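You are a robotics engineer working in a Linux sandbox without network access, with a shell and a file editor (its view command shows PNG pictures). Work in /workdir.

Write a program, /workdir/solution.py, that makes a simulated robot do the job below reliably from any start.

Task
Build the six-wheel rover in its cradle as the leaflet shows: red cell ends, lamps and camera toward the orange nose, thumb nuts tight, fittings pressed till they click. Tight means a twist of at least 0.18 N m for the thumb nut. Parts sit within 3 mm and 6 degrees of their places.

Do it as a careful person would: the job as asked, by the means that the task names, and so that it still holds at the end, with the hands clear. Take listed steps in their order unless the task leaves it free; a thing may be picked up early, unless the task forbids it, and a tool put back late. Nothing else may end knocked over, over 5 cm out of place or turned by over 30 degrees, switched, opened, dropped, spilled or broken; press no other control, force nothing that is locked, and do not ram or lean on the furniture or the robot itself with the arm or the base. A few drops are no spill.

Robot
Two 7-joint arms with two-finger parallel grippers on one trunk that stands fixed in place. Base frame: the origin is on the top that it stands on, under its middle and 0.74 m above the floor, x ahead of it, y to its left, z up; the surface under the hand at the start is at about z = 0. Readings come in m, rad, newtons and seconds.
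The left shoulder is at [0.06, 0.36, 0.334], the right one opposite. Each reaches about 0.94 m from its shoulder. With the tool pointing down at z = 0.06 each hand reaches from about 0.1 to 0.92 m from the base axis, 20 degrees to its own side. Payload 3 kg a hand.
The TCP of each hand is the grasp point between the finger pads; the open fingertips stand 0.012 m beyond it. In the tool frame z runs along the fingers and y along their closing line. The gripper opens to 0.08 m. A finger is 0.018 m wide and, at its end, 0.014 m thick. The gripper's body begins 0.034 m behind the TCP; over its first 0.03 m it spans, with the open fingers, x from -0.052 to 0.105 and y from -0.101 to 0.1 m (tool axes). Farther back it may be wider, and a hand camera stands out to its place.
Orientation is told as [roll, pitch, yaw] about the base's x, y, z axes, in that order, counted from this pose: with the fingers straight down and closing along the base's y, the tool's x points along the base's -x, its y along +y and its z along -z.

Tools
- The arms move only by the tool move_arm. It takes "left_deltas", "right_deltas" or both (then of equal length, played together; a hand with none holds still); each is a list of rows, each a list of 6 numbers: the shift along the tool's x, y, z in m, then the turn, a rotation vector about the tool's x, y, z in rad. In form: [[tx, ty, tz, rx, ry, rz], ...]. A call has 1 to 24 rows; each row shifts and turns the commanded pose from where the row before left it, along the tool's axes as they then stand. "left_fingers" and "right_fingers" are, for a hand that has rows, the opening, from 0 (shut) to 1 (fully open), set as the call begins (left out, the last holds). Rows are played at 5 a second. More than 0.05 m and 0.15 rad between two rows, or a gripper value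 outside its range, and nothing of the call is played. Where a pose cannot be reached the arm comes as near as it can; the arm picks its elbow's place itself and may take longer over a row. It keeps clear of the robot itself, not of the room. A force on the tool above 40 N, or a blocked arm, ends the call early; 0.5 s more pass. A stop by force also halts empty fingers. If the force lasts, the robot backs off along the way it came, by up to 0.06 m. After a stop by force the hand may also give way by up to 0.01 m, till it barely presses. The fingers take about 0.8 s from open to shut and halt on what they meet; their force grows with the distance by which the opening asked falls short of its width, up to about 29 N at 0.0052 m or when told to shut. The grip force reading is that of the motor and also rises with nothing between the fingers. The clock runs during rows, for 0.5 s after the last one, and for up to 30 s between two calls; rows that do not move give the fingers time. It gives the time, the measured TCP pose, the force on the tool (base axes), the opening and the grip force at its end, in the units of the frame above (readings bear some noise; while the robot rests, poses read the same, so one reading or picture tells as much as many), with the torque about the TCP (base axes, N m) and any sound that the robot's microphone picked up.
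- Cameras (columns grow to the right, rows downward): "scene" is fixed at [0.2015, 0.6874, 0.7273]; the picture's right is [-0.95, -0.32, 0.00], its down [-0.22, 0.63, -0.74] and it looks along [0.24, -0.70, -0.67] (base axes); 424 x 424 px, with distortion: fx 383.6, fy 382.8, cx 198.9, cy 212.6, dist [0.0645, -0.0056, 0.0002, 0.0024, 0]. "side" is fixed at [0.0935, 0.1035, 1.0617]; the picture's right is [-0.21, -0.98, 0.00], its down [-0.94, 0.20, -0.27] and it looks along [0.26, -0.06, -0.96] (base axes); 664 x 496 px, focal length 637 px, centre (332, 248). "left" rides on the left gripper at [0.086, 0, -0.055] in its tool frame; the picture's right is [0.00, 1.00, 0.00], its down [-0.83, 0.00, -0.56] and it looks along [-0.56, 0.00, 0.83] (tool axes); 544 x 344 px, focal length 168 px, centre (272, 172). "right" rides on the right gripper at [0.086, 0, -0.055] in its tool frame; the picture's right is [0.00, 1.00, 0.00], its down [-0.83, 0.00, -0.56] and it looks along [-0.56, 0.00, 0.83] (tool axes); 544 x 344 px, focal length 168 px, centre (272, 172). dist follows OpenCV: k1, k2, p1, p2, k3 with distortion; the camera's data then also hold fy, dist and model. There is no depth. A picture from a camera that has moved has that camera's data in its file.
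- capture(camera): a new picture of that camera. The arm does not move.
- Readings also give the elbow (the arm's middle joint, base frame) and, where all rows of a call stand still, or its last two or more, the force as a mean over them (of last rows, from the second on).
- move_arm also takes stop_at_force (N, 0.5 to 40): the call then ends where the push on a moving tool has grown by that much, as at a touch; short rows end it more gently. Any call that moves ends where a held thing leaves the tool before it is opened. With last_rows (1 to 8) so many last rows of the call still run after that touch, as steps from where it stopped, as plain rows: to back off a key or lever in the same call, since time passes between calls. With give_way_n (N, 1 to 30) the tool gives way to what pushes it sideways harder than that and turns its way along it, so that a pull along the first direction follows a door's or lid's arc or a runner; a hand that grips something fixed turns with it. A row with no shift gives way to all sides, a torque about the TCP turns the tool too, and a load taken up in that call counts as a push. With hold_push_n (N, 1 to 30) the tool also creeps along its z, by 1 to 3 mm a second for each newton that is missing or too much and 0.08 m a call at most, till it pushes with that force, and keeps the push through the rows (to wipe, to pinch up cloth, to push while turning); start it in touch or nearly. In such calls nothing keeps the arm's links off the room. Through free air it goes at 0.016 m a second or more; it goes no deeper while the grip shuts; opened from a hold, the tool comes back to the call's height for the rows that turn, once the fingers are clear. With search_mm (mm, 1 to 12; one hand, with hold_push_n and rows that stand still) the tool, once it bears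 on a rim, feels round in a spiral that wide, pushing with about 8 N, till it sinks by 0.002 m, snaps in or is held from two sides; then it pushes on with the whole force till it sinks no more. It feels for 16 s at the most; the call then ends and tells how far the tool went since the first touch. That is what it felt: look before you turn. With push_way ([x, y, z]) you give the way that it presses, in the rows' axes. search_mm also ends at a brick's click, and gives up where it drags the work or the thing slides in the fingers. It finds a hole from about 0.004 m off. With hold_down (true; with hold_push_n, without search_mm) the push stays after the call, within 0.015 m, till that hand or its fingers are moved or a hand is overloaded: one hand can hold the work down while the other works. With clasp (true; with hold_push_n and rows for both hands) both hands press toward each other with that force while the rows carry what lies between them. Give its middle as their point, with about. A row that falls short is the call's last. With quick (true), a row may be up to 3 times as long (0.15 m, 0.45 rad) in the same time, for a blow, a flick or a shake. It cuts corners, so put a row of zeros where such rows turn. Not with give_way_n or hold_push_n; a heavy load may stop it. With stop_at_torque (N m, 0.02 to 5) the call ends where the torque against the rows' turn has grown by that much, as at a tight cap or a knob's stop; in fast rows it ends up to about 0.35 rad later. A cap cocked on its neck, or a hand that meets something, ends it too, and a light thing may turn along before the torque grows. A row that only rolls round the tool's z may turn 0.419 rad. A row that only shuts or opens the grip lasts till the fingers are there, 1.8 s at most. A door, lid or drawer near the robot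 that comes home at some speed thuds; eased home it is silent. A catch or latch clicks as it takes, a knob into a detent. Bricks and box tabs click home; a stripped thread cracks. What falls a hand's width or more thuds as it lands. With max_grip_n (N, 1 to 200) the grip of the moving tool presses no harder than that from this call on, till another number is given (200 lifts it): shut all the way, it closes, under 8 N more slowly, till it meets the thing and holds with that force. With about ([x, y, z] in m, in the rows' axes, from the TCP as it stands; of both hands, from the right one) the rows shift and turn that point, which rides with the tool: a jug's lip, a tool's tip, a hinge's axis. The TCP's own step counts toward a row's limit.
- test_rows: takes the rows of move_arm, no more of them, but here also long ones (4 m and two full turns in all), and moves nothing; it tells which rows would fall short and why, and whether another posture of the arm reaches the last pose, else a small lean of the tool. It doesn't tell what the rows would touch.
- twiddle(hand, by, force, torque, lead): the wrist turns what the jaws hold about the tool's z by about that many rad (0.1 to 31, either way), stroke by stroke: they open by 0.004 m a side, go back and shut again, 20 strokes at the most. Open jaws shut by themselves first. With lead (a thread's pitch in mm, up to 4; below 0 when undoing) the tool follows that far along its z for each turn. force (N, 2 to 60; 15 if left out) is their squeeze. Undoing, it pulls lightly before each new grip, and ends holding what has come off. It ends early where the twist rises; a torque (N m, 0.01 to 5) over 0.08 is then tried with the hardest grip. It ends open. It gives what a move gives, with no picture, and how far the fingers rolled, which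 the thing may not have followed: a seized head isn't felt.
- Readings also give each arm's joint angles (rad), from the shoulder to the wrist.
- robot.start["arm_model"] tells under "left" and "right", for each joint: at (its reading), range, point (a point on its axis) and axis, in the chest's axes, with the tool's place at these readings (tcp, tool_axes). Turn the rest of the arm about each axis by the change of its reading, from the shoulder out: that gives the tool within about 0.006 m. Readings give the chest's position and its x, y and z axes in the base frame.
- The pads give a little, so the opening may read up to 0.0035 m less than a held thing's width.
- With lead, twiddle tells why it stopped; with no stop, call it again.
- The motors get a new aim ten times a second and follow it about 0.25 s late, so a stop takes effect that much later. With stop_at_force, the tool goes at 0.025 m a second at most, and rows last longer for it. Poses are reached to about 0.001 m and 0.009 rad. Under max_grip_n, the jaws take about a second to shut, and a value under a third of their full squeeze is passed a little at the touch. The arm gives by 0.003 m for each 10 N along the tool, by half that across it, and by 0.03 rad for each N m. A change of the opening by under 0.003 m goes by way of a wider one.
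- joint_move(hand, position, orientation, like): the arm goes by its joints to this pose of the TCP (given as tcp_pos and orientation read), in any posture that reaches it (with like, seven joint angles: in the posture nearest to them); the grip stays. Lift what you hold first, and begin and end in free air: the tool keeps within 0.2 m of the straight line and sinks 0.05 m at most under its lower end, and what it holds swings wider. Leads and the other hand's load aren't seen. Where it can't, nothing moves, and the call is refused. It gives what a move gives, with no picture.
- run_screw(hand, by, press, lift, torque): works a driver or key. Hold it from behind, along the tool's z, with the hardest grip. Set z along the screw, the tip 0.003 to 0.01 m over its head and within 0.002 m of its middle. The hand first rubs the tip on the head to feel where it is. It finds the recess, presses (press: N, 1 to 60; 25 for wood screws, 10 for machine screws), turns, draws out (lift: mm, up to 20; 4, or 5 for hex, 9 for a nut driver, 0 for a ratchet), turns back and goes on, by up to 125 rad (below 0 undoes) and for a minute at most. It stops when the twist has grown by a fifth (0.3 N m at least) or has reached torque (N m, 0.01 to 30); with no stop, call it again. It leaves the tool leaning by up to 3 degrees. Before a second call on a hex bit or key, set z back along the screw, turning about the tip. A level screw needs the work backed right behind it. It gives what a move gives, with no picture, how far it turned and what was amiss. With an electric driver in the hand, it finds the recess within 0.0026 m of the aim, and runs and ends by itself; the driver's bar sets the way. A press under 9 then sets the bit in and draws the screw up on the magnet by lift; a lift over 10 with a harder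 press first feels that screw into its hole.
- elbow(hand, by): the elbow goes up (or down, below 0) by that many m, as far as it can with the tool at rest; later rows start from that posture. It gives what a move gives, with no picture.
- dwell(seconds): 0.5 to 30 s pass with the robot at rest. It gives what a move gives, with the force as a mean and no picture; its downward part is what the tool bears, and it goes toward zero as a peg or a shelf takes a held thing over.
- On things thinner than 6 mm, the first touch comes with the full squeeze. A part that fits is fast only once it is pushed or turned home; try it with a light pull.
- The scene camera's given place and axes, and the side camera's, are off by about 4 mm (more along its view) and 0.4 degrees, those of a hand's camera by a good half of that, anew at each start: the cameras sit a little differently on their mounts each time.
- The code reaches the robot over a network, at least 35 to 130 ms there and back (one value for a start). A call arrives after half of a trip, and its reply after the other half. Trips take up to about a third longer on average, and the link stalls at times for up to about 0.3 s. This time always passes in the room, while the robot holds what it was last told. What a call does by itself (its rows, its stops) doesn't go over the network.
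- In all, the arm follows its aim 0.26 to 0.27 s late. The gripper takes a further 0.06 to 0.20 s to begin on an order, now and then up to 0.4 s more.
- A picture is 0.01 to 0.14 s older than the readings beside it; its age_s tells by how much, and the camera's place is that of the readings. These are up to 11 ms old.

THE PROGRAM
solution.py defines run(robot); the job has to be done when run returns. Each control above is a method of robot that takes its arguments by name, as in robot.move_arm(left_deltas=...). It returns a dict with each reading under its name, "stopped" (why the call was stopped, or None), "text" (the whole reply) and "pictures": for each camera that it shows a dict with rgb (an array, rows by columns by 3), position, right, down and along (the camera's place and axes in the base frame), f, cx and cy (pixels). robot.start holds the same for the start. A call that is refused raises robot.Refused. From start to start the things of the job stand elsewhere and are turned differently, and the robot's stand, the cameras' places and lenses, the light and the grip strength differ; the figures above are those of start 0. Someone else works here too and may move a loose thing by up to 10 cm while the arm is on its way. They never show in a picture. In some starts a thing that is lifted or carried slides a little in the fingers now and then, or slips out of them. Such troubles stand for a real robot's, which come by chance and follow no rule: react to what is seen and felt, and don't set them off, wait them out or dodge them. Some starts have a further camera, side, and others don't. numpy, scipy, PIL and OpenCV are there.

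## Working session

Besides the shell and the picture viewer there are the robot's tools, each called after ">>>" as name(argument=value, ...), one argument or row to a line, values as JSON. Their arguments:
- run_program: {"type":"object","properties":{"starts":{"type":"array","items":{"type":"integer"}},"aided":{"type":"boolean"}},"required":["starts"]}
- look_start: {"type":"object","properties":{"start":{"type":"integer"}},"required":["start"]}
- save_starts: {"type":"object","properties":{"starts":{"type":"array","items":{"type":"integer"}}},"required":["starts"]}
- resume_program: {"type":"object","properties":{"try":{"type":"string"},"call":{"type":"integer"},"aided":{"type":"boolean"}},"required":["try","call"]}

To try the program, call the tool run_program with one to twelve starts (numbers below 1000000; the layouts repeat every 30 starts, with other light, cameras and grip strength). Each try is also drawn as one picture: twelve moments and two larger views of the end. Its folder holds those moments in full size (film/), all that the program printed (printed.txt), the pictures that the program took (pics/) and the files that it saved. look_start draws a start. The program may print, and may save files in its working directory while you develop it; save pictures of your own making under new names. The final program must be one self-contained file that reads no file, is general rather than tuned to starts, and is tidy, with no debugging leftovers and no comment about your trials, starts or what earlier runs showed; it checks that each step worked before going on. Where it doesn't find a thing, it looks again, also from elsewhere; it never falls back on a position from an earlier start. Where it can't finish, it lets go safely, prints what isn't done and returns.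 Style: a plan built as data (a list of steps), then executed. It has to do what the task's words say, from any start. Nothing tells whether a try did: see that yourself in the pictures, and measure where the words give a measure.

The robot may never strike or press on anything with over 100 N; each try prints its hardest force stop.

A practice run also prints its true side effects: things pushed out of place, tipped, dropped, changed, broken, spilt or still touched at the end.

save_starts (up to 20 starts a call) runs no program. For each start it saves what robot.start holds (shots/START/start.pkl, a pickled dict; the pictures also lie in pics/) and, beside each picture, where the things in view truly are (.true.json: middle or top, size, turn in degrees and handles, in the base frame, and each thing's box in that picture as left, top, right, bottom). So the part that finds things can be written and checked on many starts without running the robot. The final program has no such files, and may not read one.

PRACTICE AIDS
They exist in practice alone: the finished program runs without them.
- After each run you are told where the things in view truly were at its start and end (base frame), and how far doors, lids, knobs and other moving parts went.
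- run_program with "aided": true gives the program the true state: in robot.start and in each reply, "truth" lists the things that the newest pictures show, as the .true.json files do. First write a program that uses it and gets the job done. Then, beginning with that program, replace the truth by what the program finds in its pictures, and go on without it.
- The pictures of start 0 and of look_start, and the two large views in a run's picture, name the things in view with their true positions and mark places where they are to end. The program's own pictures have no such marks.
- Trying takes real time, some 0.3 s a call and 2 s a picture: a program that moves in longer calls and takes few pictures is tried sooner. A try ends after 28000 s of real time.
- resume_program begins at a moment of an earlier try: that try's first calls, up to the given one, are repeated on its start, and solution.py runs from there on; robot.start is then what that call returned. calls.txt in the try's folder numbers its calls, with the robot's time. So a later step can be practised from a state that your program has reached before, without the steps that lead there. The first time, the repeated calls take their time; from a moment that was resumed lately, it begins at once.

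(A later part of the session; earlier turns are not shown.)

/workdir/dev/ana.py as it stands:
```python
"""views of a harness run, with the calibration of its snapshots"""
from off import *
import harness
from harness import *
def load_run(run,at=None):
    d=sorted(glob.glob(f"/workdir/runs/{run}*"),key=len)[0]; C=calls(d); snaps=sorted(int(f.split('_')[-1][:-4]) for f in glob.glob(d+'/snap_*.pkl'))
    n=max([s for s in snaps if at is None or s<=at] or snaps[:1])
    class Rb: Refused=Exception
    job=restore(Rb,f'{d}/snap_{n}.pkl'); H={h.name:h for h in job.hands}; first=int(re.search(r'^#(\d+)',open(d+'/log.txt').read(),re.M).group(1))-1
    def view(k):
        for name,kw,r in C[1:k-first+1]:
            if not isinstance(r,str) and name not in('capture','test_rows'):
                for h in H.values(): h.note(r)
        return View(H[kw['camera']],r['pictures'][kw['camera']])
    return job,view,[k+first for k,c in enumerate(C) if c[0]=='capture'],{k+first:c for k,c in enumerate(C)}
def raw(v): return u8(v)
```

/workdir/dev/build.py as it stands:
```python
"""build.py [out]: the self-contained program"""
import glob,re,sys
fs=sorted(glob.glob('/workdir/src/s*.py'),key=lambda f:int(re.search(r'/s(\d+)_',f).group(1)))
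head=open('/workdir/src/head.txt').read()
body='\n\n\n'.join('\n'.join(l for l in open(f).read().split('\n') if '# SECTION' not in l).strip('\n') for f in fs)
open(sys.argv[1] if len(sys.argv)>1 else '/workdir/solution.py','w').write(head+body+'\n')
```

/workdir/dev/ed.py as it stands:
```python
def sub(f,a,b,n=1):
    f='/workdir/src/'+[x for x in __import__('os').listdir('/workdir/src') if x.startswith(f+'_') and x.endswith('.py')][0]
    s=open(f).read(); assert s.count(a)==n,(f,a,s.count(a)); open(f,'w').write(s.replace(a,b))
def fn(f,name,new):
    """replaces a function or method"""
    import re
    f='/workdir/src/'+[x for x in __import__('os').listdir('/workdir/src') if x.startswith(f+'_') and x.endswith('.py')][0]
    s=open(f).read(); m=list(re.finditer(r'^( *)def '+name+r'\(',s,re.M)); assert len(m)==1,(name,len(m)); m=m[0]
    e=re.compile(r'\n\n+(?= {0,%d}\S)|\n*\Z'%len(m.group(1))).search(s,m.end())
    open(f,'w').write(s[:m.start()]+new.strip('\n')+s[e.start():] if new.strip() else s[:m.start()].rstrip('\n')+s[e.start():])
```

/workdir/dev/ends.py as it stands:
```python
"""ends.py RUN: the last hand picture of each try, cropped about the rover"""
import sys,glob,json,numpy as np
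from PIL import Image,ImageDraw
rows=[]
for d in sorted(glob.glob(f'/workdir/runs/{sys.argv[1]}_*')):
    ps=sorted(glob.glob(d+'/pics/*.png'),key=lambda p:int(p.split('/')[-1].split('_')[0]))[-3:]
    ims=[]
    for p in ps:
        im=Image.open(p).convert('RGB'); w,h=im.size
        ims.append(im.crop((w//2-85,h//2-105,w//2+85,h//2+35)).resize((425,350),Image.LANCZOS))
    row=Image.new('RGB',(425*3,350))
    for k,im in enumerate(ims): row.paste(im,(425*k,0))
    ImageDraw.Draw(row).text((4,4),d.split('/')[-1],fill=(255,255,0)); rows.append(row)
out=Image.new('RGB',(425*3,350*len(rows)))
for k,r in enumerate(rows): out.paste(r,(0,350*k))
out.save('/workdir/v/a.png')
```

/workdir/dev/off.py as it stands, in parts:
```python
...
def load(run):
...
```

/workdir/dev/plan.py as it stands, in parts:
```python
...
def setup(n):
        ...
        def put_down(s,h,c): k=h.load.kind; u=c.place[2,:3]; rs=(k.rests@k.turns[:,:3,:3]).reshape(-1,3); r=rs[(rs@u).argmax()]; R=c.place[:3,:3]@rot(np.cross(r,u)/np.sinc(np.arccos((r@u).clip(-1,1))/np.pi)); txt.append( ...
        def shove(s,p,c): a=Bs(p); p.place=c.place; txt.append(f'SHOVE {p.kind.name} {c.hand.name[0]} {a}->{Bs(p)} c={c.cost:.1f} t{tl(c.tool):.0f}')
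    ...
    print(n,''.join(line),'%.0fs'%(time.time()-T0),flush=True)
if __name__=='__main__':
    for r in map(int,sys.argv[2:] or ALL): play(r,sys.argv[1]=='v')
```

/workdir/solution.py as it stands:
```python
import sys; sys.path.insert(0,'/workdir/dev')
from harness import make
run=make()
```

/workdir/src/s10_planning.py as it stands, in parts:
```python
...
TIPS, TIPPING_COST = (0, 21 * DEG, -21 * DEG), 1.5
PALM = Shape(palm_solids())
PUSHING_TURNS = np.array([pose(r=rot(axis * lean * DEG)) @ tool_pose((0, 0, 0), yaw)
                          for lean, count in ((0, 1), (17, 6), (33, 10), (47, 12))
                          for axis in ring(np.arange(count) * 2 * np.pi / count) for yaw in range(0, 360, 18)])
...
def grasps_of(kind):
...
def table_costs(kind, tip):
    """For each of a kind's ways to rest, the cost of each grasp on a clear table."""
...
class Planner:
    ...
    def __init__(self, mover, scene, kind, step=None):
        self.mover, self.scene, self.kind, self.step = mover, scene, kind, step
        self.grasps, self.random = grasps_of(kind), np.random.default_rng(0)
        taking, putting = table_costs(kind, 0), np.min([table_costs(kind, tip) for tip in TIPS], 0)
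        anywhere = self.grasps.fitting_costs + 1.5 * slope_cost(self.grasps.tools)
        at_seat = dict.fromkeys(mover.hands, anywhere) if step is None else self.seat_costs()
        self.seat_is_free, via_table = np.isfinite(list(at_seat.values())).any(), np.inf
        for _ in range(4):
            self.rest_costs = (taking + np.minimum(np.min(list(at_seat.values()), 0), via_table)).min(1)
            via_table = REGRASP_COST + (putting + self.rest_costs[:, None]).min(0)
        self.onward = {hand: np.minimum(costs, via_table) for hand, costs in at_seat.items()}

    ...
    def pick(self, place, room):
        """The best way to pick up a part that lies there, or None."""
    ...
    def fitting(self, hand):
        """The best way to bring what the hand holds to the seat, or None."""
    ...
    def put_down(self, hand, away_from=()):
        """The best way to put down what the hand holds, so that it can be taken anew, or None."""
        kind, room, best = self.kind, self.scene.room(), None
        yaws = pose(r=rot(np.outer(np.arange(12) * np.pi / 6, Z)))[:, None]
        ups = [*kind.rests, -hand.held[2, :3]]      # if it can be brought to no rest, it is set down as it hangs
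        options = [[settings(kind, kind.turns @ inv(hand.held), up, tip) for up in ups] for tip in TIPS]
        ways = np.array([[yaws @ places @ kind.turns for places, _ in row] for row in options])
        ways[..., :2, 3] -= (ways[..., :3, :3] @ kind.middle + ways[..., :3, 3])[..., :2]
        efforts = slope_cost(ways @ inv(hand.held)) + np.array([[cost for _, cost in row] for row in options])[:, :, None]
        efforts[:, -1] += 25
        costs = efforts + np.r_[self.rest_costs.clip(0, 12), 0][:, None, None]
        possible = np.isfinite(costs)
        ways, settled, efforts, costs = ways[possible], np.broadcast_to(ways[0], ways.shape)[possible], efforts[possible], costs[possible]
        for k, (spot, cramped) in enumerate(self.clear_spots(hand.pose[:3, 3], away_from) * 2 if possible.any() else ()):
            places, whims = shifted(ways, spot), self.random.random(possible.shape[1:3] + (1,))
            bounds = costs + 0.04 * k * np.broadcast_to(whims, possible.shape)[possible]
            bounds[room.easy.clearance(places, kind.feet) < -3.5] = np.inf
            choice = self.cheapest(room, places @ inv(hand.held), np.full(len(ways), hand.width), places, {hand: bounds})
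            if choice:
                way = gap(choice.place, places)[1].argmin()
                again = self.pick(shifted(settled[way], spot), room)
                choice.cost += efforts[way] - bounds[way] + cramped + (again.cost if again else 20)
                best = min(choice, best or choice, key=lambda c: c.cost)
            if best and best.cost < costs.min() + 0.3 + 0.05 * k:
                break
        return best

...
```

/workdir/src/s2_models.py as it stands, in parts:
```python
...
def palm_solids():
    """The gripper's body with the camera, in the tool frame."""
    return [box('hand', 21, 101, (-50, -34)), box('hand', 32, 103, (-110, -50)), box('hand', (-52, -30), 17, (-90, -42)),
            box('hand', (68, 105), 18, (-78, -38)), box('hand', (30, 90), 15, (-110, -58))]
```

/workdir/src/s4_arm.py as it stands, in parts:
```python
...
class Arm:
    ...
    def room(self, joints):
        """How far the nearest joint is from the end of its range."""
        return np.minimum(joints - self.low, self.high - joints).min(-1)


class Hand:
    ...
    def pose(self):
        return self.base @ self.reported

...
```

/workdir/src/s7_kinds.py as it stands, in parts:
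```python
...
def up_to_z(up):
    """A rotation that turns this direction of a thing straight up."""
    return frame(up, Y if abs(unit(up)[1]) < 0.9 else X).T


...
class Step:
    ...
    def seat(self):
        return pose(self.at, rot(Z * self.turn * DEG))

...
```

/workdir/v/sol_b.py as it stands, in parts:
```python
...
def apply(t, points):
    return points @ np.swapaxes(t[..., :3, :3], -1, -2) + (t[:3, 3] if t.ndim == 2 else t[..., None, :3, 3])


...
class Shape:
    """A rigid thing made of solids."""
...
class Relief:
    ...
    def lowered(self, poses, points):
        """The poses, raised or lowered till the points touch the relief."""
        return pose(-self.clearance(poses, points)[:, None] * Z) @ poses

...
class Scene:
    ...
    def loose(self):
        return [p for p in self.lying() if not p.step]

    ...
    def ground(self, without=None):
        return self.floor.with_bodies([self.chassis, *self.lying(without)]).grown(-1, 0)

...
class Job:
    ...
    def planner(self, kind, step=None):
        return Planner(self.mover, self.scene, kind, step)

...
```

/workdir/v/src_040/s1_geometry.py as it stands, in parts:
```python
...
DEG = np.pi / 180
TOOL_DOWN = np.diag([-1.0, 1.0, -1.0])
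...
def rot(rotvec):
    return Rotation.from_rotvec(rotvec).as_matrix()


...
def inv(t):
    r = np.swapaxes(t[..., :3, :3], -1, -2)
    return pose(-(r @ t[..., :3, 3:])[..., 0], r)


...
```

```bash
cd /workdir; cat > dev/t20.py <<'E'
from plan import *
job=setup(20); sc,mv=job.scene,job.mover
for st in PLAN[:13]:
    p=[p for p in sc.loose() if p.kind is st.kind][0]; p.place,p.step=sc.seat(st),st
st=PLAN[13]; p=[p for p in sc.loose() if p.kind is CANISTER][0]; print('up',p.place[2,:3], p.middle)
pl=job.planner(CANISTER,st); print('rest costs',pl.rest_costs)
g=pl.grasps; 
for k in range(0,len(g.tools)):
    T=g.tools[k]; a=np.degrees(np.arccos(-T[2,2].clip(-1,1)))
    if k%2==0: print('%3.0f'%a,I(T[:3,3]),'%.1f'%g.costs[k],[round(float(o[k]),1) for o in pl.onward.values()],[ (table_costs(CANISTER,t)[:,k]).round(1).tolist() for t in TIPS]) if k%14==0 else 0
for i in range(3):
    c=pl.pick(p.place,sc.room(p)); h=c.hand; h.load,h.held,h.width,h.opening=p,inv(c.tool)@c.place,c.width,c.width; h.reported=inv(h.base)@c.tool; h.joints=c.joints
    T=inv(h.held); print('pick',h.name,round(c.cost,2),'tilt %.0f'%tl(c.tool),'grasp angle %.0f'%np.degrees(np.arccos(-T[2,2].clip(-1,1))),I(T[:3,3]),'fit',pl.fitting(h))
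    c=pl.put_down(h); print('put',round(c.cost,2),'tilt %.0f'%tl(c.tool),c.place[2,:3],I(c.place[:3,3])); p.place=c.place; h.load=None
E
cd dev; python t20.py 2>&1 | cut -c1-200 | tail -32; cat ../v/pl_a.txt | awk '$1>=26' | cut -c1-400
```

```text
up [-0.97 -0.04 -0.25] [  62.47 -161.66   15.82]
rest costs [0.   1.41 4.79]
  0 [0, 0, 25] 0.0 [0.0, 0.0] [[0.0, inf, inf], [1.6, inf, inf], [1.6, inf, inf]]
 10 [2, 0, 34] 0.0 [0.0, 0.0] [[0.0, inf, inf], [1.8, inf, inf], [1.6, inf, inf]]
 30 [3, 0, 30] 0.0 [0.4, 0.4] [[0.3, inf, inf], [2.2, inf, inf], [1.6, inf, inf]]
 50 [2, 0, 27] 0.0 [1.0, 1.0] [[0.7, inf, inf], [inf, 1.6, inf], [1.8, inf, inf]]
 70 [0, 0, 25] 0.1 [3.4, 3.4] [[inf, inf, inf], [inf, 1.6, inf], [2.2, inf, inf]]
 80 [9, 0, 27] 0.2 [2.9, 2.9] [[inf, 0.3, inf], [inf, 1.8, inf], [2.7, inf, inf]]
100 [6, 0, 24] 0.2 [2.8, 2.8] [[inf, 0.2, inf], [inf, 1.9, inf], [inf, 1.7, inf]]
120 [3, 0, 24] 0.1 [4.2, 4.2] [[inf, inf, inf], [inf, 2.3, inf], [inf, 1.6, inf]]
140 [0, 0, 25] 0.0 [inf, inf] [[inf, inf, inf], [inf, inf, inf], [inf, inf, inf]]
150 [4, 0, 17] 0.4 [4.9, 4.9] [[inf, inf, inf], [inf, inf, 1.9], [inf, 2.3, inf]]
180 [0, 0, 25] 0.0 [inf, inf] [[inf, inf, inf], [inf, inf, inf], [inf, inf, inf]]
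160 [-1, 0, 22] 0.1 [7.6, 7.6] [[inf, inf, inf], [inf, inf, inf], [inf, inf, 1.6]]
140 [-2, 0, 23] 0.1 [inf, inf] [[inf, inf, inf], [inf, inf, inf], [inf, inf, inf]]
120 [0, 0, 25] 0.1 [inf, inf] [[inf, inf, inf], [inf, inf, inf], [inf, inf, inf]]
110 [-8, 0, 22] 0.4 [3.1, 3.1] [[inf, 0.5, inf], [inf, 1.9, inf], [inf, inf, 2.5]]
 90 [-6, 0, 25] 0.2 [2.8, 2.8] [[inf, 0.2, inf], [inf, 1.8, inf], [inf, 1.8, inf]]
 70 [-3, 0, 26] 0.1 [4.2, 4.2] [[inf, inf, inf], [inf, 2.0, inf], [inf, 1.6, inf]]
 50 [0, 0, 25] 0.0 [1.4, 1.4] [[inf, inf, inf], [1.8, inf, inf], [inf, 1.6, inf]]
 40 [-6, 0, 32] 0.1 [0.7, 0.7] [[inf, 0.7, inf], [1.7, inf, inf], [inf, 1.8, inf]]
 20 [-2, 0, 31] 0.0 [0.2, 0.2] [[0.1, inf, inf], [1.5, inf, inf], [inf, 2.2, inf]]
  0 [0, 0, 20] 0.0 [1.2, 1.2] [[0.0, inf, inf], [1.6, inf, inf], [1.6, inf, inf]]
150 [4, 0, 9] 0.0 [4.5, 4.5] [[inf, inf, inf], [inf, inf, 1.5], [inf, 1.9, inf]]
170 [-1, 0, 11] 0.0 [6.0, 6.0] [[inf, inf, 0.0], [inf, inf, 1.8], [inf, inf, 1.5]]
 30 [0, 0, 17] 0.0 [2.7, 2.7] [[inf, inf, inf], [1.5, inf, inf], [inf, 1.9, inf]]
pick right 3.19 tilt 15 grasp angle 90 [-3, 0, 25] fit None
put 2.79 tilt 0 [-1. -0.  0.] [-39, -181, 12]
pick right 2.76 tilt 0 grasp angle 90 [-3, 0, 25] fit None
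put 2.76 tilt 0 [-1. -0.  0.] [-39, -181, 12]
pick right 2.76 tilt 0 grasp angle 90 [-3, 0, 25] fit None
put 2.39 tilt 0 [-1. -0.  0.] [-74, -227, 12]
 26 bumper 0s TROUBLE missing FAILED
26 0000111190011000000 16s
28 1100100010000000000 13s
```

```bash
cd /workdir; cat > dev/e13.py <<'E'
from ed import *
sub('s10',"self.grasps, self.random = grasps_of(kind), np.random.default_rng(0)","self.grasps = grasps_of(kind)")
sub('s10',"self.random.random(possible","WHIMS.random(possible")
sub('s10',"PALM = Shape(palm_solids())\n","PALM = Shape(palm_solids())\nWHIMS = np.random.default_rng(0)    # so that a part that is put down time and again does not always lie the same way\n")
E
cd dev; python e13.py; cd ..; python dev/plan.py q 20 | cut -c1-300; python dev/build.py; cp solution.py v/solution_b.py; python -c "import solution" && awk 'length>140' solution.py | wc -l; head -c 600 runs/036_start1/calls.txt
```

```text
 20 yellow wheel 33s [mast l [449, -80] c=0.2 t0 w=11 s182] SHOVE yellow wheel l [171, 424]->[196, 475] c=23.6 t47  put [390, -104] t0 [mast l [390, -104] c=0.0 t0 w=11 s182] SHOVE yellow wheel l [196, 475]->[218, 467] c=3.3 t47  put [390, -104] t0 [ l [218, 467] c=1.8 t22 w=18 s32] fit 0.6 t20
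 20 canister 6s [ r [138, 38] c=3.2 t15 w=25 s14]  put [135, 139] t0 [ r [135, 139] c=2.8 t0 w=25 s26]  put [135, 139] t0 [ r [135, 139] c=2.8 t0 w=25 s26]  put [87, 166] t0 [ r [87, 166] c=2.0 t40 w=25 s41] fit 1.3 t50
20 0100001200001300000 57s
0
1 1.4 s move_arm
2 3.2 s move_arm
3 5.2 s joint_move
4 6.8 s joint_move
5 6.9 s capture
6 8.5 s capture
7 9.8 s joint_move
8 9.9 s capture
9 11.4 s joint_move
10 12.8 s joint_move
11 12.9 s capture
12 15.8 s joint_move
13 15.8 s capture
14 18.0 s joint_move
15 18.2 s capture
16 22.3 s joint_move
17 22.4 s capture
18 24.5 s joint_move
19 24.6 s capture
20 25.8 s joint_move
21 25.9 s capture
22 28.1 s joint_move
23 28.2 s capture
24 29.6 s joint_move
25 29.7 s capture
26 32.7 s joint_move
27 35.4 s joint_move
28 35.5 s capture
29 37.0 s joint_move
30 37.1 s capture
31 40.9 s joint_move
32 44.1 s
```

>>> run_program(
  starts=[62,99,140],
)

```text
start 62: the program ran to its end; ended at 1478 s after 717 calls; force stops 0; side effects: none; picture: runs/042_start62/film.png
truly, at the start (base frame, m): rover deck middle [0.495, 0.05, 0.036], turned -90.0 degrees; sample canister middle [0.451, -0.136, 0.027], turned -37.0 degrees; green cell middle [0.364, 0.378, 0.019], turned -90.0 degrees; green cell middle [0.231, 0.414, 0.019], turned -7.0 degrees; yellow wheel unit middle [0.214, 0.297, 0.029], turned -114.0 degrees; yellow wheel unit middle [0.234, 0.149, 0.039], turned 161.0 degrees; yellow wheel unit middle [0.655, 0.371, 0.023], turned -150.0 degrees; blue wheel unit middle [0.265, -0.198, 0.039], turned -101.0 degrees; blue wheel unit middle [0.337, -0.225, 0.039], turned -90.0 degrees; blue wheel unit middle [0.272, -0.294, 0.039], turned 90.0 degrees; headlamp bar middle [0.231, 0.033, 0.019],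 turned -143.0 degrees; rear bumper middle [0.447, 0.207, 0.018], turned -36.0 degrees; thumb nut middle [0.477, 0.355, 0.017], turned 57.0 degrees; thumb nut middle [0.426, 0.361, 0.017], turned 114.0 degrees; camera mast middle [0.5, -0.13, 0.055], turned -90.0 degrees; rover camera middle [0.226, -0.059, 0.021], turned -97.0 degrees
truly, at the end (base frame, m): rover deck middle [0.349, 0.049, 0.079], turned -90.0 degrees; sample canister middle [0.322, -0.011, 0.083], turned -7.0 degrees; green cell middle [0.349, 0.01, 0.049], turned -90.0 degrees; green cell middle [0.35, 0.09, 0.049], turned -89.0 degrees; yellow wheel unit middle [0.302, 0.12, 0.048], turned -90.0 degrees; yellow wheel unit middle [0.302, -0.02, 0.048], turned -90.0 degrees; yellow wheel unit middle [0.302, 0.05, 0.048], turned -90.0 degrees; blue wheel unit middle [0.397, 0.12, 0.048], turned -89.0 degrees; blue wheel unit middle [0.397, -0.02, 0.048], turned -90.0 degrees; blue wheel unit middle [0.397, 0.05, 0.048], turned -90.0 degrees; headlamp bar middle [0.349, -0.078, 0.057], turned -90.0 degrees; rear bumper middle [0.35, 0.178, 0.056], turned -91.0 degrees; thumb nut middle [0.349, -0.046, 0.074], turned 12.0 degrees; thumb nut middle [0.35, 0.146, 0.074], turned 63.0 degrees; camera mast middle [0.377, -0.013, 0.112], turned 90.0 degrees; rover camera middle [0.377, -0.013, 0.16], turned -91.0 degrees
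Done: step 2, cell at x = 40 mm.
In step 2, cell at x = -40 mm: the cell is not where it was.
Done: step 2, cell at x = -40 mm.
Done: step 3, blue wheel at x = 70 mm.
Done: step 3, blue wheel at x = -70 mm.
Done: step 3, blue wheel at x = 0 mm.
Done: step 4, yellow wheel at x = 70 mm.
Done: step 4, yellow wheel at x = -70 mm.
Done: step 4, yellow wheel at x = 0 mm.
Done: step 5, bumper at x = -128 mm.
Done: step 5, lamp bar at x = 128 mm.
Done: step 6, deck at x = 0 mm.
Done: step 7, thumb nut at x = 96 mm.
Done: step 7, thumb nut at x = -96 mm.
Done: step 8, canister at x = 60 mm.
Done: step 8, solar panel at x = 0 mm.
Done: step 9, dish at x = -64 mm.
Done: step 9, whip at x = -64 mm.
Done: step 9, mast at x = 62 mm.
Done: step 10, camera at x = 0 mm.

start 99: the program ran to its end; ended at 1277 s after 639 calls; force stops 0; side effects: none; picture: runs/042_start99/film.png
truly, at the start (base frame, m): rover deck middle [0.495, 0.05, 0.036], turned -90.0 degrees; sample canister middle [0.561, -0.259, 0.017], turned 176.0 degrees; green cell middle [0.269, 0.154, 0.019], turned 34.0 degrees; green cell middle [0.198, 0.394, 0.014], turned 22.0 degrees; yellow wheel unit middle [0.313, 0.253, 0.039], turned -90.0 degrees; yellow wheel unit middle [0.222, 0.272, 0.039], turned 80.0 degrees; yellow wheel unit middle [0.313, 0.397, 0.039], turned -90.0 degrees; blue wheel unit middle [0.461, -0.25, 0.039], turned 86.0 degrees; blue wheel unit middle [0.382, -0.165, 0.039], turned 152.0 degrees; blue wheel unit middle [0.231, -0.171, 0.039], turned -122.0 degrees; headlamp bar middle [0.269, 0.048, 0.019], turned -122.0 degrees; rear bumper middle [0.583, 0.371, 0.008], turned -147.0 degrees; thumb nut middle [0.474, 0.391, 0.017], turned 24.0 degrees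; thumb nut middle [0.428, 0.318, 0.017], turned -69.0 degrees; camera mast middle [0.5, -0.13, 0.055], turned -90.0 degrees; rover camera middle [0.201, -0.099, 0.012], turned 180.0 degrees
truly, at the end (base frame, m): rover deck middle [0.495, 0.05, 0.036], turned -90.0 degrees; sample canister middle [0.561, -0.259, 0.017], turned 176.0 degrees; green cell middle [0.351, 0.01, 0.049], turned -90.0 degrees; green cell middle [0.158, 0.386, 0.009], turned 71.0 degrees; yellow wheel unit middle [0.313, 0.253, 0.039], turned -90.0 degrees; yellow wheel unit middle [0.222, 0.272, 0.039], turned 80.0 degrees; yellow wheel unit middle [0.166, 0.154, 0.029], turned 0.0 degrees; blue wheel unit middle [0.461, -0.25, 0.039], turned 86.0 degrees; blue wheel unit middle [0.382, -0.165, 0.039], turned 152.0 degrees; blue wheel unit middle [0.231, -0.171, 0.039], turned -122.0 degrees; headlamp bar middle [0.269, 0.048, 0.019], turned -122.0 degrees; rear bumper middle [0.583, 0.371, 0.008], turned -147.0 degrees; thumb nut middle [0.474, 0.391, 0.017], turned 24.0 degrees; thumb nut middle [0.428, 0.318, 0.017], turned -69.0 degrees; camera mast middle [0.149, 0.017, 0.045], turned 60.0 degrees; rover camera middle [0.201, -0.099, 0.012], turned 180.0 degrees
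Done: step 2, cell at x = 40 mm.
In step 2, cell at x = -40 mm: the cell is not where it was.
In step 2, cell at x = -40 mm: the cell cannot be got at.
In step 2, cell at x = -40 mm: the cell cannot be got at.
In step 2, cell at x = -40 mm: the cell cannot be got at.
In step 2, cell at x = -40 mm: the cell cannot be got at.
In step 2, cell at x = -40 mm: the cell cannot be got at.
In step 2, cell at x = -40 mm: the cell cannot be got at.
In step 2, cell at x = -40 mm: the cell cannot be got at.
In step 2, cell at x = -40 mm: the cell cannot be got at.
In step 2, cell at x = -40 mm: the cell cannot be got at.
In step 2, cell at x = -40 mm: the cell cannot be got at.
In step 2, cell at x = -40 mm: the cell cannot be got at.
In step 2, cell at x = -40 mm: the cell cannot be got at.
In step 2, cell at x = -40 mm: the cell cannot be got at.
In step 2, cell at x = -40 mm: the cell cannot be got at.
In step 2, cell at x = -40 mm: the cell cannot be got at.
In step 2, cell at x = -40 mm: the cell cannot be got at.
In step 2, cell at x = -40 mm: the cell cannot be got at.
Giving up: step 2, cell at x = -40 mm does not succeed.
Not done: step 2, cell at x = -40 mm.
Not done: step 3, blue wheel at x = 70 mm.
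Not done: step 3, blue wheel at x = -70 mm.
Not done: step 3, blue wheel at x = 0 mm.
Not done: step 4, yellow wheel at x = 70 mm.
Not done: step 4, yellow wheel at x = -70 mm.
Not done: step 4, yellow wheel at x = 0 mm.
Not done: step 5, bumper at x = -128 mm.
Not done: step 5, lamp bar at x = 128 mm.
Not done: step 6, deck at x = 0 mm.
Not done: step 7, thumb nut at x = 96 mm.
Not done: step 7, thumb nut at x = -96 mm.
Not done: step 8, canister at x = 60 mm.
Not done: step 8, solar panel at x = 0 mm.
Not done: step 9, dish at x = -64 mm.
Not done: step 9, whip at x = -64 mm.
Not done: step 9, mast at x = 62 mm.
Not done: step 10, camera at x = 0 mm.

start 140: the program ran to its end; ended at 1616 s after 790 calls; force stops 0; side effects: none; picture: runs/042_start140/film.png
truly, at the start (base frame, m): rover deck middle [0.445, 0.1, 0.036], turned -90.0 degrees; sample canister middle [0.136, 0.037, 0.012], turned 101.0 degrees; green cell middle [0.539, 0.338, 0.009], turned -8.0 degrees; green cell middle [0.121, 0.229, 0.009], turned -90.0 degrees; yellow wheel unit middle [0.263, 0.303, 0.039], turned -90.0 degrees; yellow wheel unit middle [0.188, 0.313, 0.039], turned 150.0 degrees; yellow wheel unit middle [0.17, 0.424, 0.039], turned 64.0 degrees; blue wheel unit middle [0.231, -0.09, 0.039], turned -99.0 degrees; blue wheel unit middle [0.443, -0.29, 0.027], turned -136.0 degrees; blue wheel unit middle [0.317, -0.266, 0.039], turned -2.0 degrees; headlamp bar middle [0.328, -0.187, 0.019], turned -177.0 degrees; rear bumper middle [0.159, 0.117, 0.014], turned -46.0 degrees; thumb nut middle [0.446, 0.272, 0.017], turned 1.0 degrees; thumb nut middle [0.446, 0.439, 0.017], turned 32.0 degrees; camera mast middle [0.45, -0.08, 0.055],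 turned -90.0 degrees; rover camera middle [0.213, -0.262, 0.021], turned 30.0 degrees
truly, at the end (base frame, m): rover deck middle [0.3, 0.1, 0.079], turned -90.0 degrees; sample canister middle [0.273, 0.04, 0.083], turned 10.0 degrees; green cell middle [0.3, 0.141, 0.049], turned -90.0 degrees; green cell middle [0.3, 0.061, 0.049], turned -90.0 degrees; yellow wheel unit middle [0.253, 0.03, 0.048], turned -90.0 degrees; yellow wheel unit middle [0.252, 0.171, 0.048], turned -91.0 degrees; yellow wheel unit middle [0.252, 0.1, 0.048], turned -89.0 degrees; blue wheel unit middle [0.347, 0.101, 0.048], turned -89.0 degrees; blue wheel unit middle [0.347, 0.171, 0.048], turned -90.0 degrees; blue wheel unit middle [0.348, 0.031, 0.048], turned -89.0 degrees; headlamp bar middle [0.3, -0.027, 0.057], turned -89.0 degrees; rear bumper middle [0.299, 0.229, 0.056], turned -89.0 degrees; thumb nut middle [0.3, 0.197, 0.074], turned 0.0 degrees; thumb nut middle [0.3, 0.005, 0.074], turned 25.0 degrees; camera mast middle [0.328, 0.038, 0.112], turned -90.0 degrees; rover camera middle [0.328, 0.038, 0.16], turned -90.0 degrees
Done: step 2, cell at x = 40 mm.
Done: step 2, cell at x = -40 mm.
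Done: step 3, blue wheel at x = 70 mm.
Done: step 3, blue wheel at x = -70 mm.
In step 3, blue wheel at x = 0 mm: the blue wheel is no longer where it was.
In step 3, blue wheel at x = 0 mm: the blue wheel is not where it was.
Done: step 3, blue wheel at x = 0 mm.
Done: step 4, yellow wheel at x = 70 mm.
Done: step 4, yellow wheel at x = -70 mm.
In step 4, yellow wheel at x = 0 mm: the yellow wheel is not where it was.
Done: step 4, yellow wheel at x = 0 mm.
Done: step 5, bumper at x = -128 mm.
Done: step 5, lamp bar at x = 128 mm.
Done: step 6, deck at x = 0 mm.
Done: step 7, thumb nut at x = 96 mm.
In step 7, thumb nut at x = -96 mm: the fingers did not get down to the thumb nut.
Done: step 7, thumb nut at x = -96 mm.
In step 8, canister at x = 60 mm: the canister is not where it was.
Done: step 8, canister at x = 60 mm.
Done: step 8, solar panel at x = 0 mm.
Done: step 9, dish at x = -64 mm.
Done: step 9, whip at x = -64 mm.
Done: step 9, mast at x = 62 mm.
Done: step 10, camera at x = 0 mm.
```

```bash
cd /workdir; python dev/ends.py 042
```

```text
(no output)
```

```bash
cd /workdir; cmp solution.py v/solution_b.py && echo same; ls runs/042_start99/pics | wc -l; python - <<'E'
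import json,glob
ps=sorted(glob.glob('/workdir/runs/042_start99/pics/*.json'),key=lambda p:int(p.split('/')[-1].split('_')[0]))
for p in ps[:95]:
    d=json.load(open(p)); print(p.split('/')[-1][:-5],[round(1000*x) for x in d['position']],end=' | ')
E
```

```text
same
386
000_left [466, 362, 379] | 000_scene [136, 840, 669] | 000_side [10, 130, 1092] | 000_right [411, -163, 366] | 006_left [351, 50, 388] | 007_left [351, 51, 388] | 009_left [354, 79, 237] | 013_left [339, 108, 198] | 015_left [278, 8, 180] | 018_left [339, -10, 198] | 020_left [181, 160, 260] | 023_left [304, 354, 241] | 025_left [413, 400, 260] | 027_left [577, 369, 259] | 030_left [480, 180, 260] | 034_right [352, -50, 387] | 036_right [353, 18, 236] | 040_right [340, 107, 196] | 042_right [278, 89, 178] | 045_right [339, -10, 196] | 047_right [181, -60, 258] | 049_right [268, -218, 239] | 052_right [412, -299, 258] | 054_right [576, -269, 258] | 056_right [481, -78, 258] | 059_right [300, 100, 166] | 061_right [324, 249, 136] | 066_right [315, 199, 138] | 071_right [320, 199, 120] | 075_right [352, -57, 166] | 077_right [350, -57, 141] | 084_right [352, -54, 161] | 088_right [198, 393, 174] | 092_right [322, 321, 87] | 095_right [368, 430, 189] | 098_right [369, 300, 158] | 101_right [299, 312, 169] | 106_right [299, 312, 150] | 107_right [299, 312, 150] | 113_right [248, 143, 136] | 120_right [199, 394, 174] | 124_right [324, 322, 86] | 127_right [501, -198, 217] | 130_right [604, -69, 183] | 134_right [500, -216, 171] | 139_right [500, -214, 151] | 147_right [315, 318, 100] | 153_right [193, 90, 135] | 161_right [195, 347, 174] | 163_right [196, 348, 268] | 166_right [281, 200, 201] | 168_right [231, 344, 209] | 173_right [303, 385, 81] | 177_right [150, -53, 206] | 180_right [253, 77, 173] | 184_right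 [108, -58, 158] | 188_right [108, -56, 138] | 189_right [108, -56, 138] | 194_right [192, 92, 133] | 201_right [229, 344, 209] | 205_right [301, 385, 80] | 210_right [151, -51, 205] | 212_right [254, 79, 173] | 216_right [110, -56, 158] | 221_right [109, -56, 138] | 222_right [109, -56, 138] | 224_right [108, -56, 133] | 230_right [227, 345, 209] | 235_right [299, 386, 81] | 239_right [151, -53, 205] | 241_right [254, 77, 173] | 246_right [108, -61, 156] | 250_right [108, -58, 136] | 251_right [108, -58, 136] | 256_right [194, 92, 128] | 262_right [227, 345, 208] | 266_right [299, 386, 81] | 271_right [149, -51, 208] | 273_right [253, 78, 174] | 277_right [109, -58, 159] | 281_right [108, -57, 138] | 285_right [198, -38, 258] | 287_right [436, 1, 309] | 289_right [350, 148, 309] | 290_right [350, 148, 309] | 293_right [194, 90, 134] | 300_right [229, 344, 209] | 304_right [302, 385, 80] | 308_right [150, -51, 206] | 310_right [254, 78, 173] | 315_right [112, -58, 159] | 319_right [109, -57, 139] | 320_right [109, -57, 139] | 324_right [194, 91, 134] | 331_right [229, 345, 209] | 
```

View /workdir/runs/042_start99/film.png

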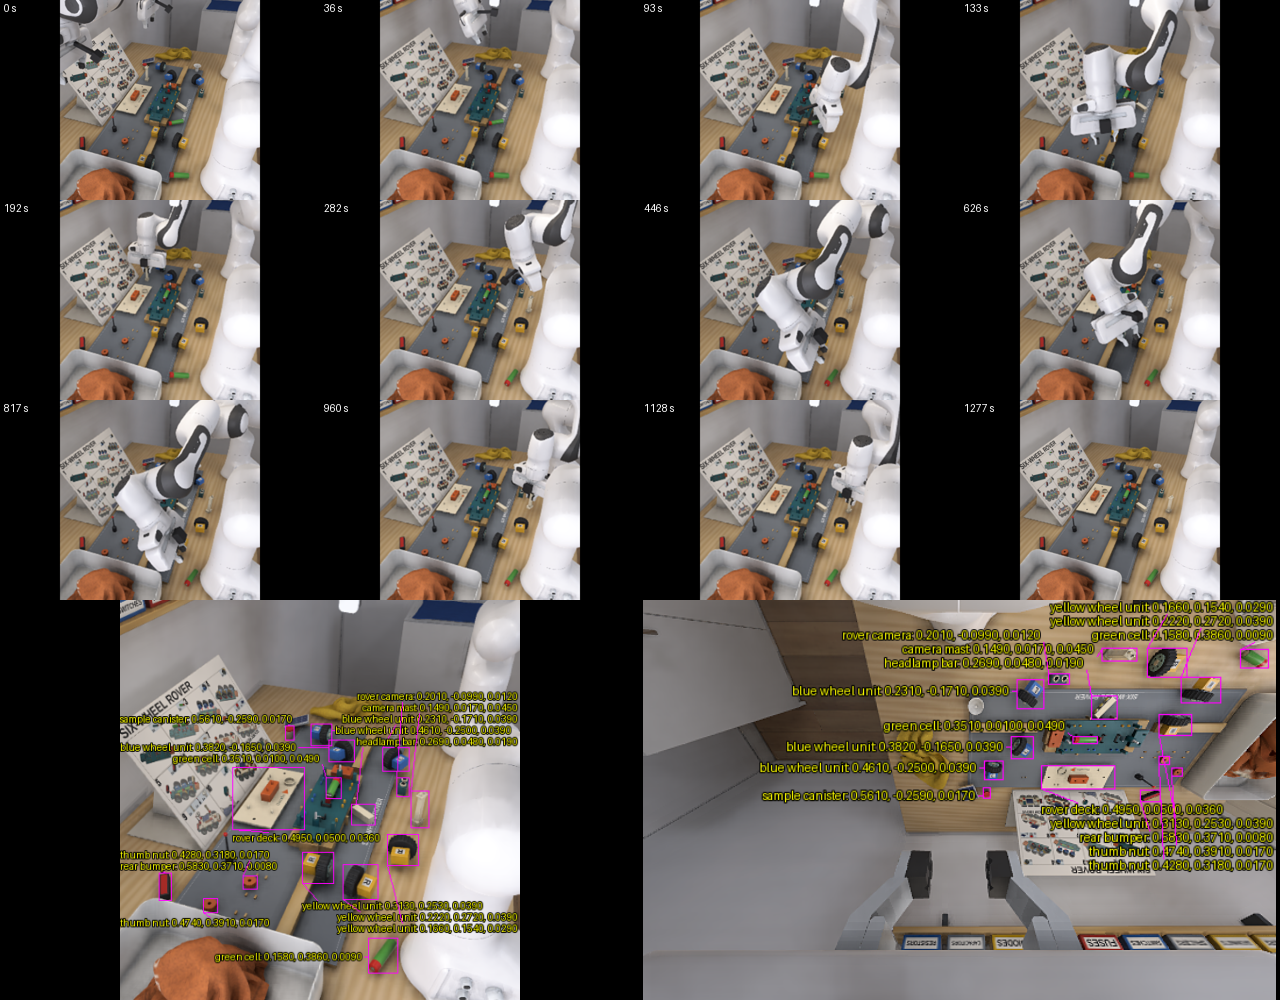

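```bash
cd /workdir; grep -n "def robot_solids" -A12 src/s2_models.py | cut -c1-170; grep -n "def mast_solids" -A6 src/s2_models.py | cut -c1-170;  grep -n "def whip_solids" -A5 src/s2_models.py | cut -c1-170; cat > dev/t9.py <<'E'
from plan import *
def scene9():
    job=setup(9); sc=job.scene; B=job.hands[0].base
    near=lambda k,xy:min((p for p in sc.parts if p.kind is k),key=lambda p:np.linalg.norm(apply(inv(B),p.middle)[:2]-xy))
    def put(p,xy,yaw,up=Z):
        R=B[:3,:3]@rot(Z*yaw*DEG)@up_to_z(up); P=pose(apply(B,np.r_[xy,0])-R@p.kind.middle,R); p.place=sc.ground(p).lowered(P[None],p.kind.feet)[0]
    c0=near(CELL,(269,154)); c0.place,c0.step=sc.seat(PLAN[0]),PLAN[0]
    put(near(YELLOW_WHEEL,(313,397)),(166,154),0); m=near(MAST,(500,-130)); put(m,(149,17),60); c=near(CELL,(198,394)); put(c,(158,386),71)
    return job,c,m
if __name__=='__main__':
  job,c,m=scene9(); sc,mv=job.scene,job.mover; pl=job.planner(CELL,PLAN[1]); print(I(c.middle),c.place[:3,0])
  room=sc.room(c)
  for h in job.hands:
    for z,back in ((54,0),(54,9),(72,0)):
      for yaw in (0,90):
        G=pose((0,0,z+back),rot(Z*yaw*DEG)@TOOL_DOWN); h.load,h.held,h.opening=m,inv(G),11; h.width=11
        t=time.time(); ch=pl.shove(c,[h]); print(h.name,z,back,yaw,ch and ('%.1f'%ch.cost,I(ch.stroke),'%.0f'%tl(ch.tool)),'%.0fs'%(time.time()-t),flush=True)
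    h.load=None
E
cd dev; timeout 200 python t9.py
```

```text
71:def robot_solids(shoulders):
72-    """The feet of the arms and the pole between them, in the robot's base frame."""
73-    solids = [rod('robot', 50, (0, 60), sharp=False), rod('robot', 42, (60, 330), (-10, 0), sharp=False)]
74-    for x, y, z in shoulders:
75-        solids += [box('robot', (x - 154, x + 30), (y - 95, y + 95), (0, 60), sharp=False),
76-                   rod('robot', 74, (0, 140), (x, y), sharp=False), rod('robot', 62, (140, z + 60), (x, y), sharp=False)]
77-    return solids
78-
79-
80-def wheel_solids(colour):
81-    return [box(colour, 16.8, 12.8, (0, 23.8)), box('white', 9, 7.1, (23.8, 23.9)),
82-            rod('black', 28.4, (17, 35), (0, 11.3), 1), rod('mint', 17.8, (35, 36.3), (0, 11.3), 1),
83-            rod('black', 4, (12.8, 17), (0, 11.3), 1, sharp=False)] + holes([(9, 0), (-9, 0)])
120:def mast_solids():
121-    return ([box('cream', 11.9, 8.9, (0, 11)), box('cream', 5.7, 5.7, (11, 78)), box('cream', 10.9, 7.9, (78, 81))]
122-            + pegs('cream', [(6, 0), (-6, 0)], 81) + holes([(6, 0), (-6, 0)]))
123-
124-
125-def whip_solids():
126-    return [rod('black', 9, (0, 20)), rod('black', 2, (20, 70)), rod('red', 3.4, (70, 77), sharp=False)]
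125:def whip_solids():
126-    return [rod('black', 9, (0, 20)), rod('black', 2, (20, 70)), rod('red', 3.4, (70, 77), sharp=False)]
127-
128-
129-def dish_solids():
130-    return [rod('white', 9.8, (0, 20)), rod('white', 4.5, (20, 25), sharp=False),
[-336, -192, 9] [-0.95  0.33  0.  ]
left 54 0 0 None 4s
left 54 0 90 None 5s
left 54 9 0 None 6s
left 54 9 90 None 5s
left 72 0 0 ('23.2', [0, 42, 0], '47') 8s
left 72 0 90 None 7s
right 54 0 0 None 5s
right 54 0 90 None 5s
right 54 9 0 None 6s
right 54 9 90 None 6s
right 72 0 0 ('25.4', [67, 28, 0], '33') 11s
right 72 0 90 None 9s
```

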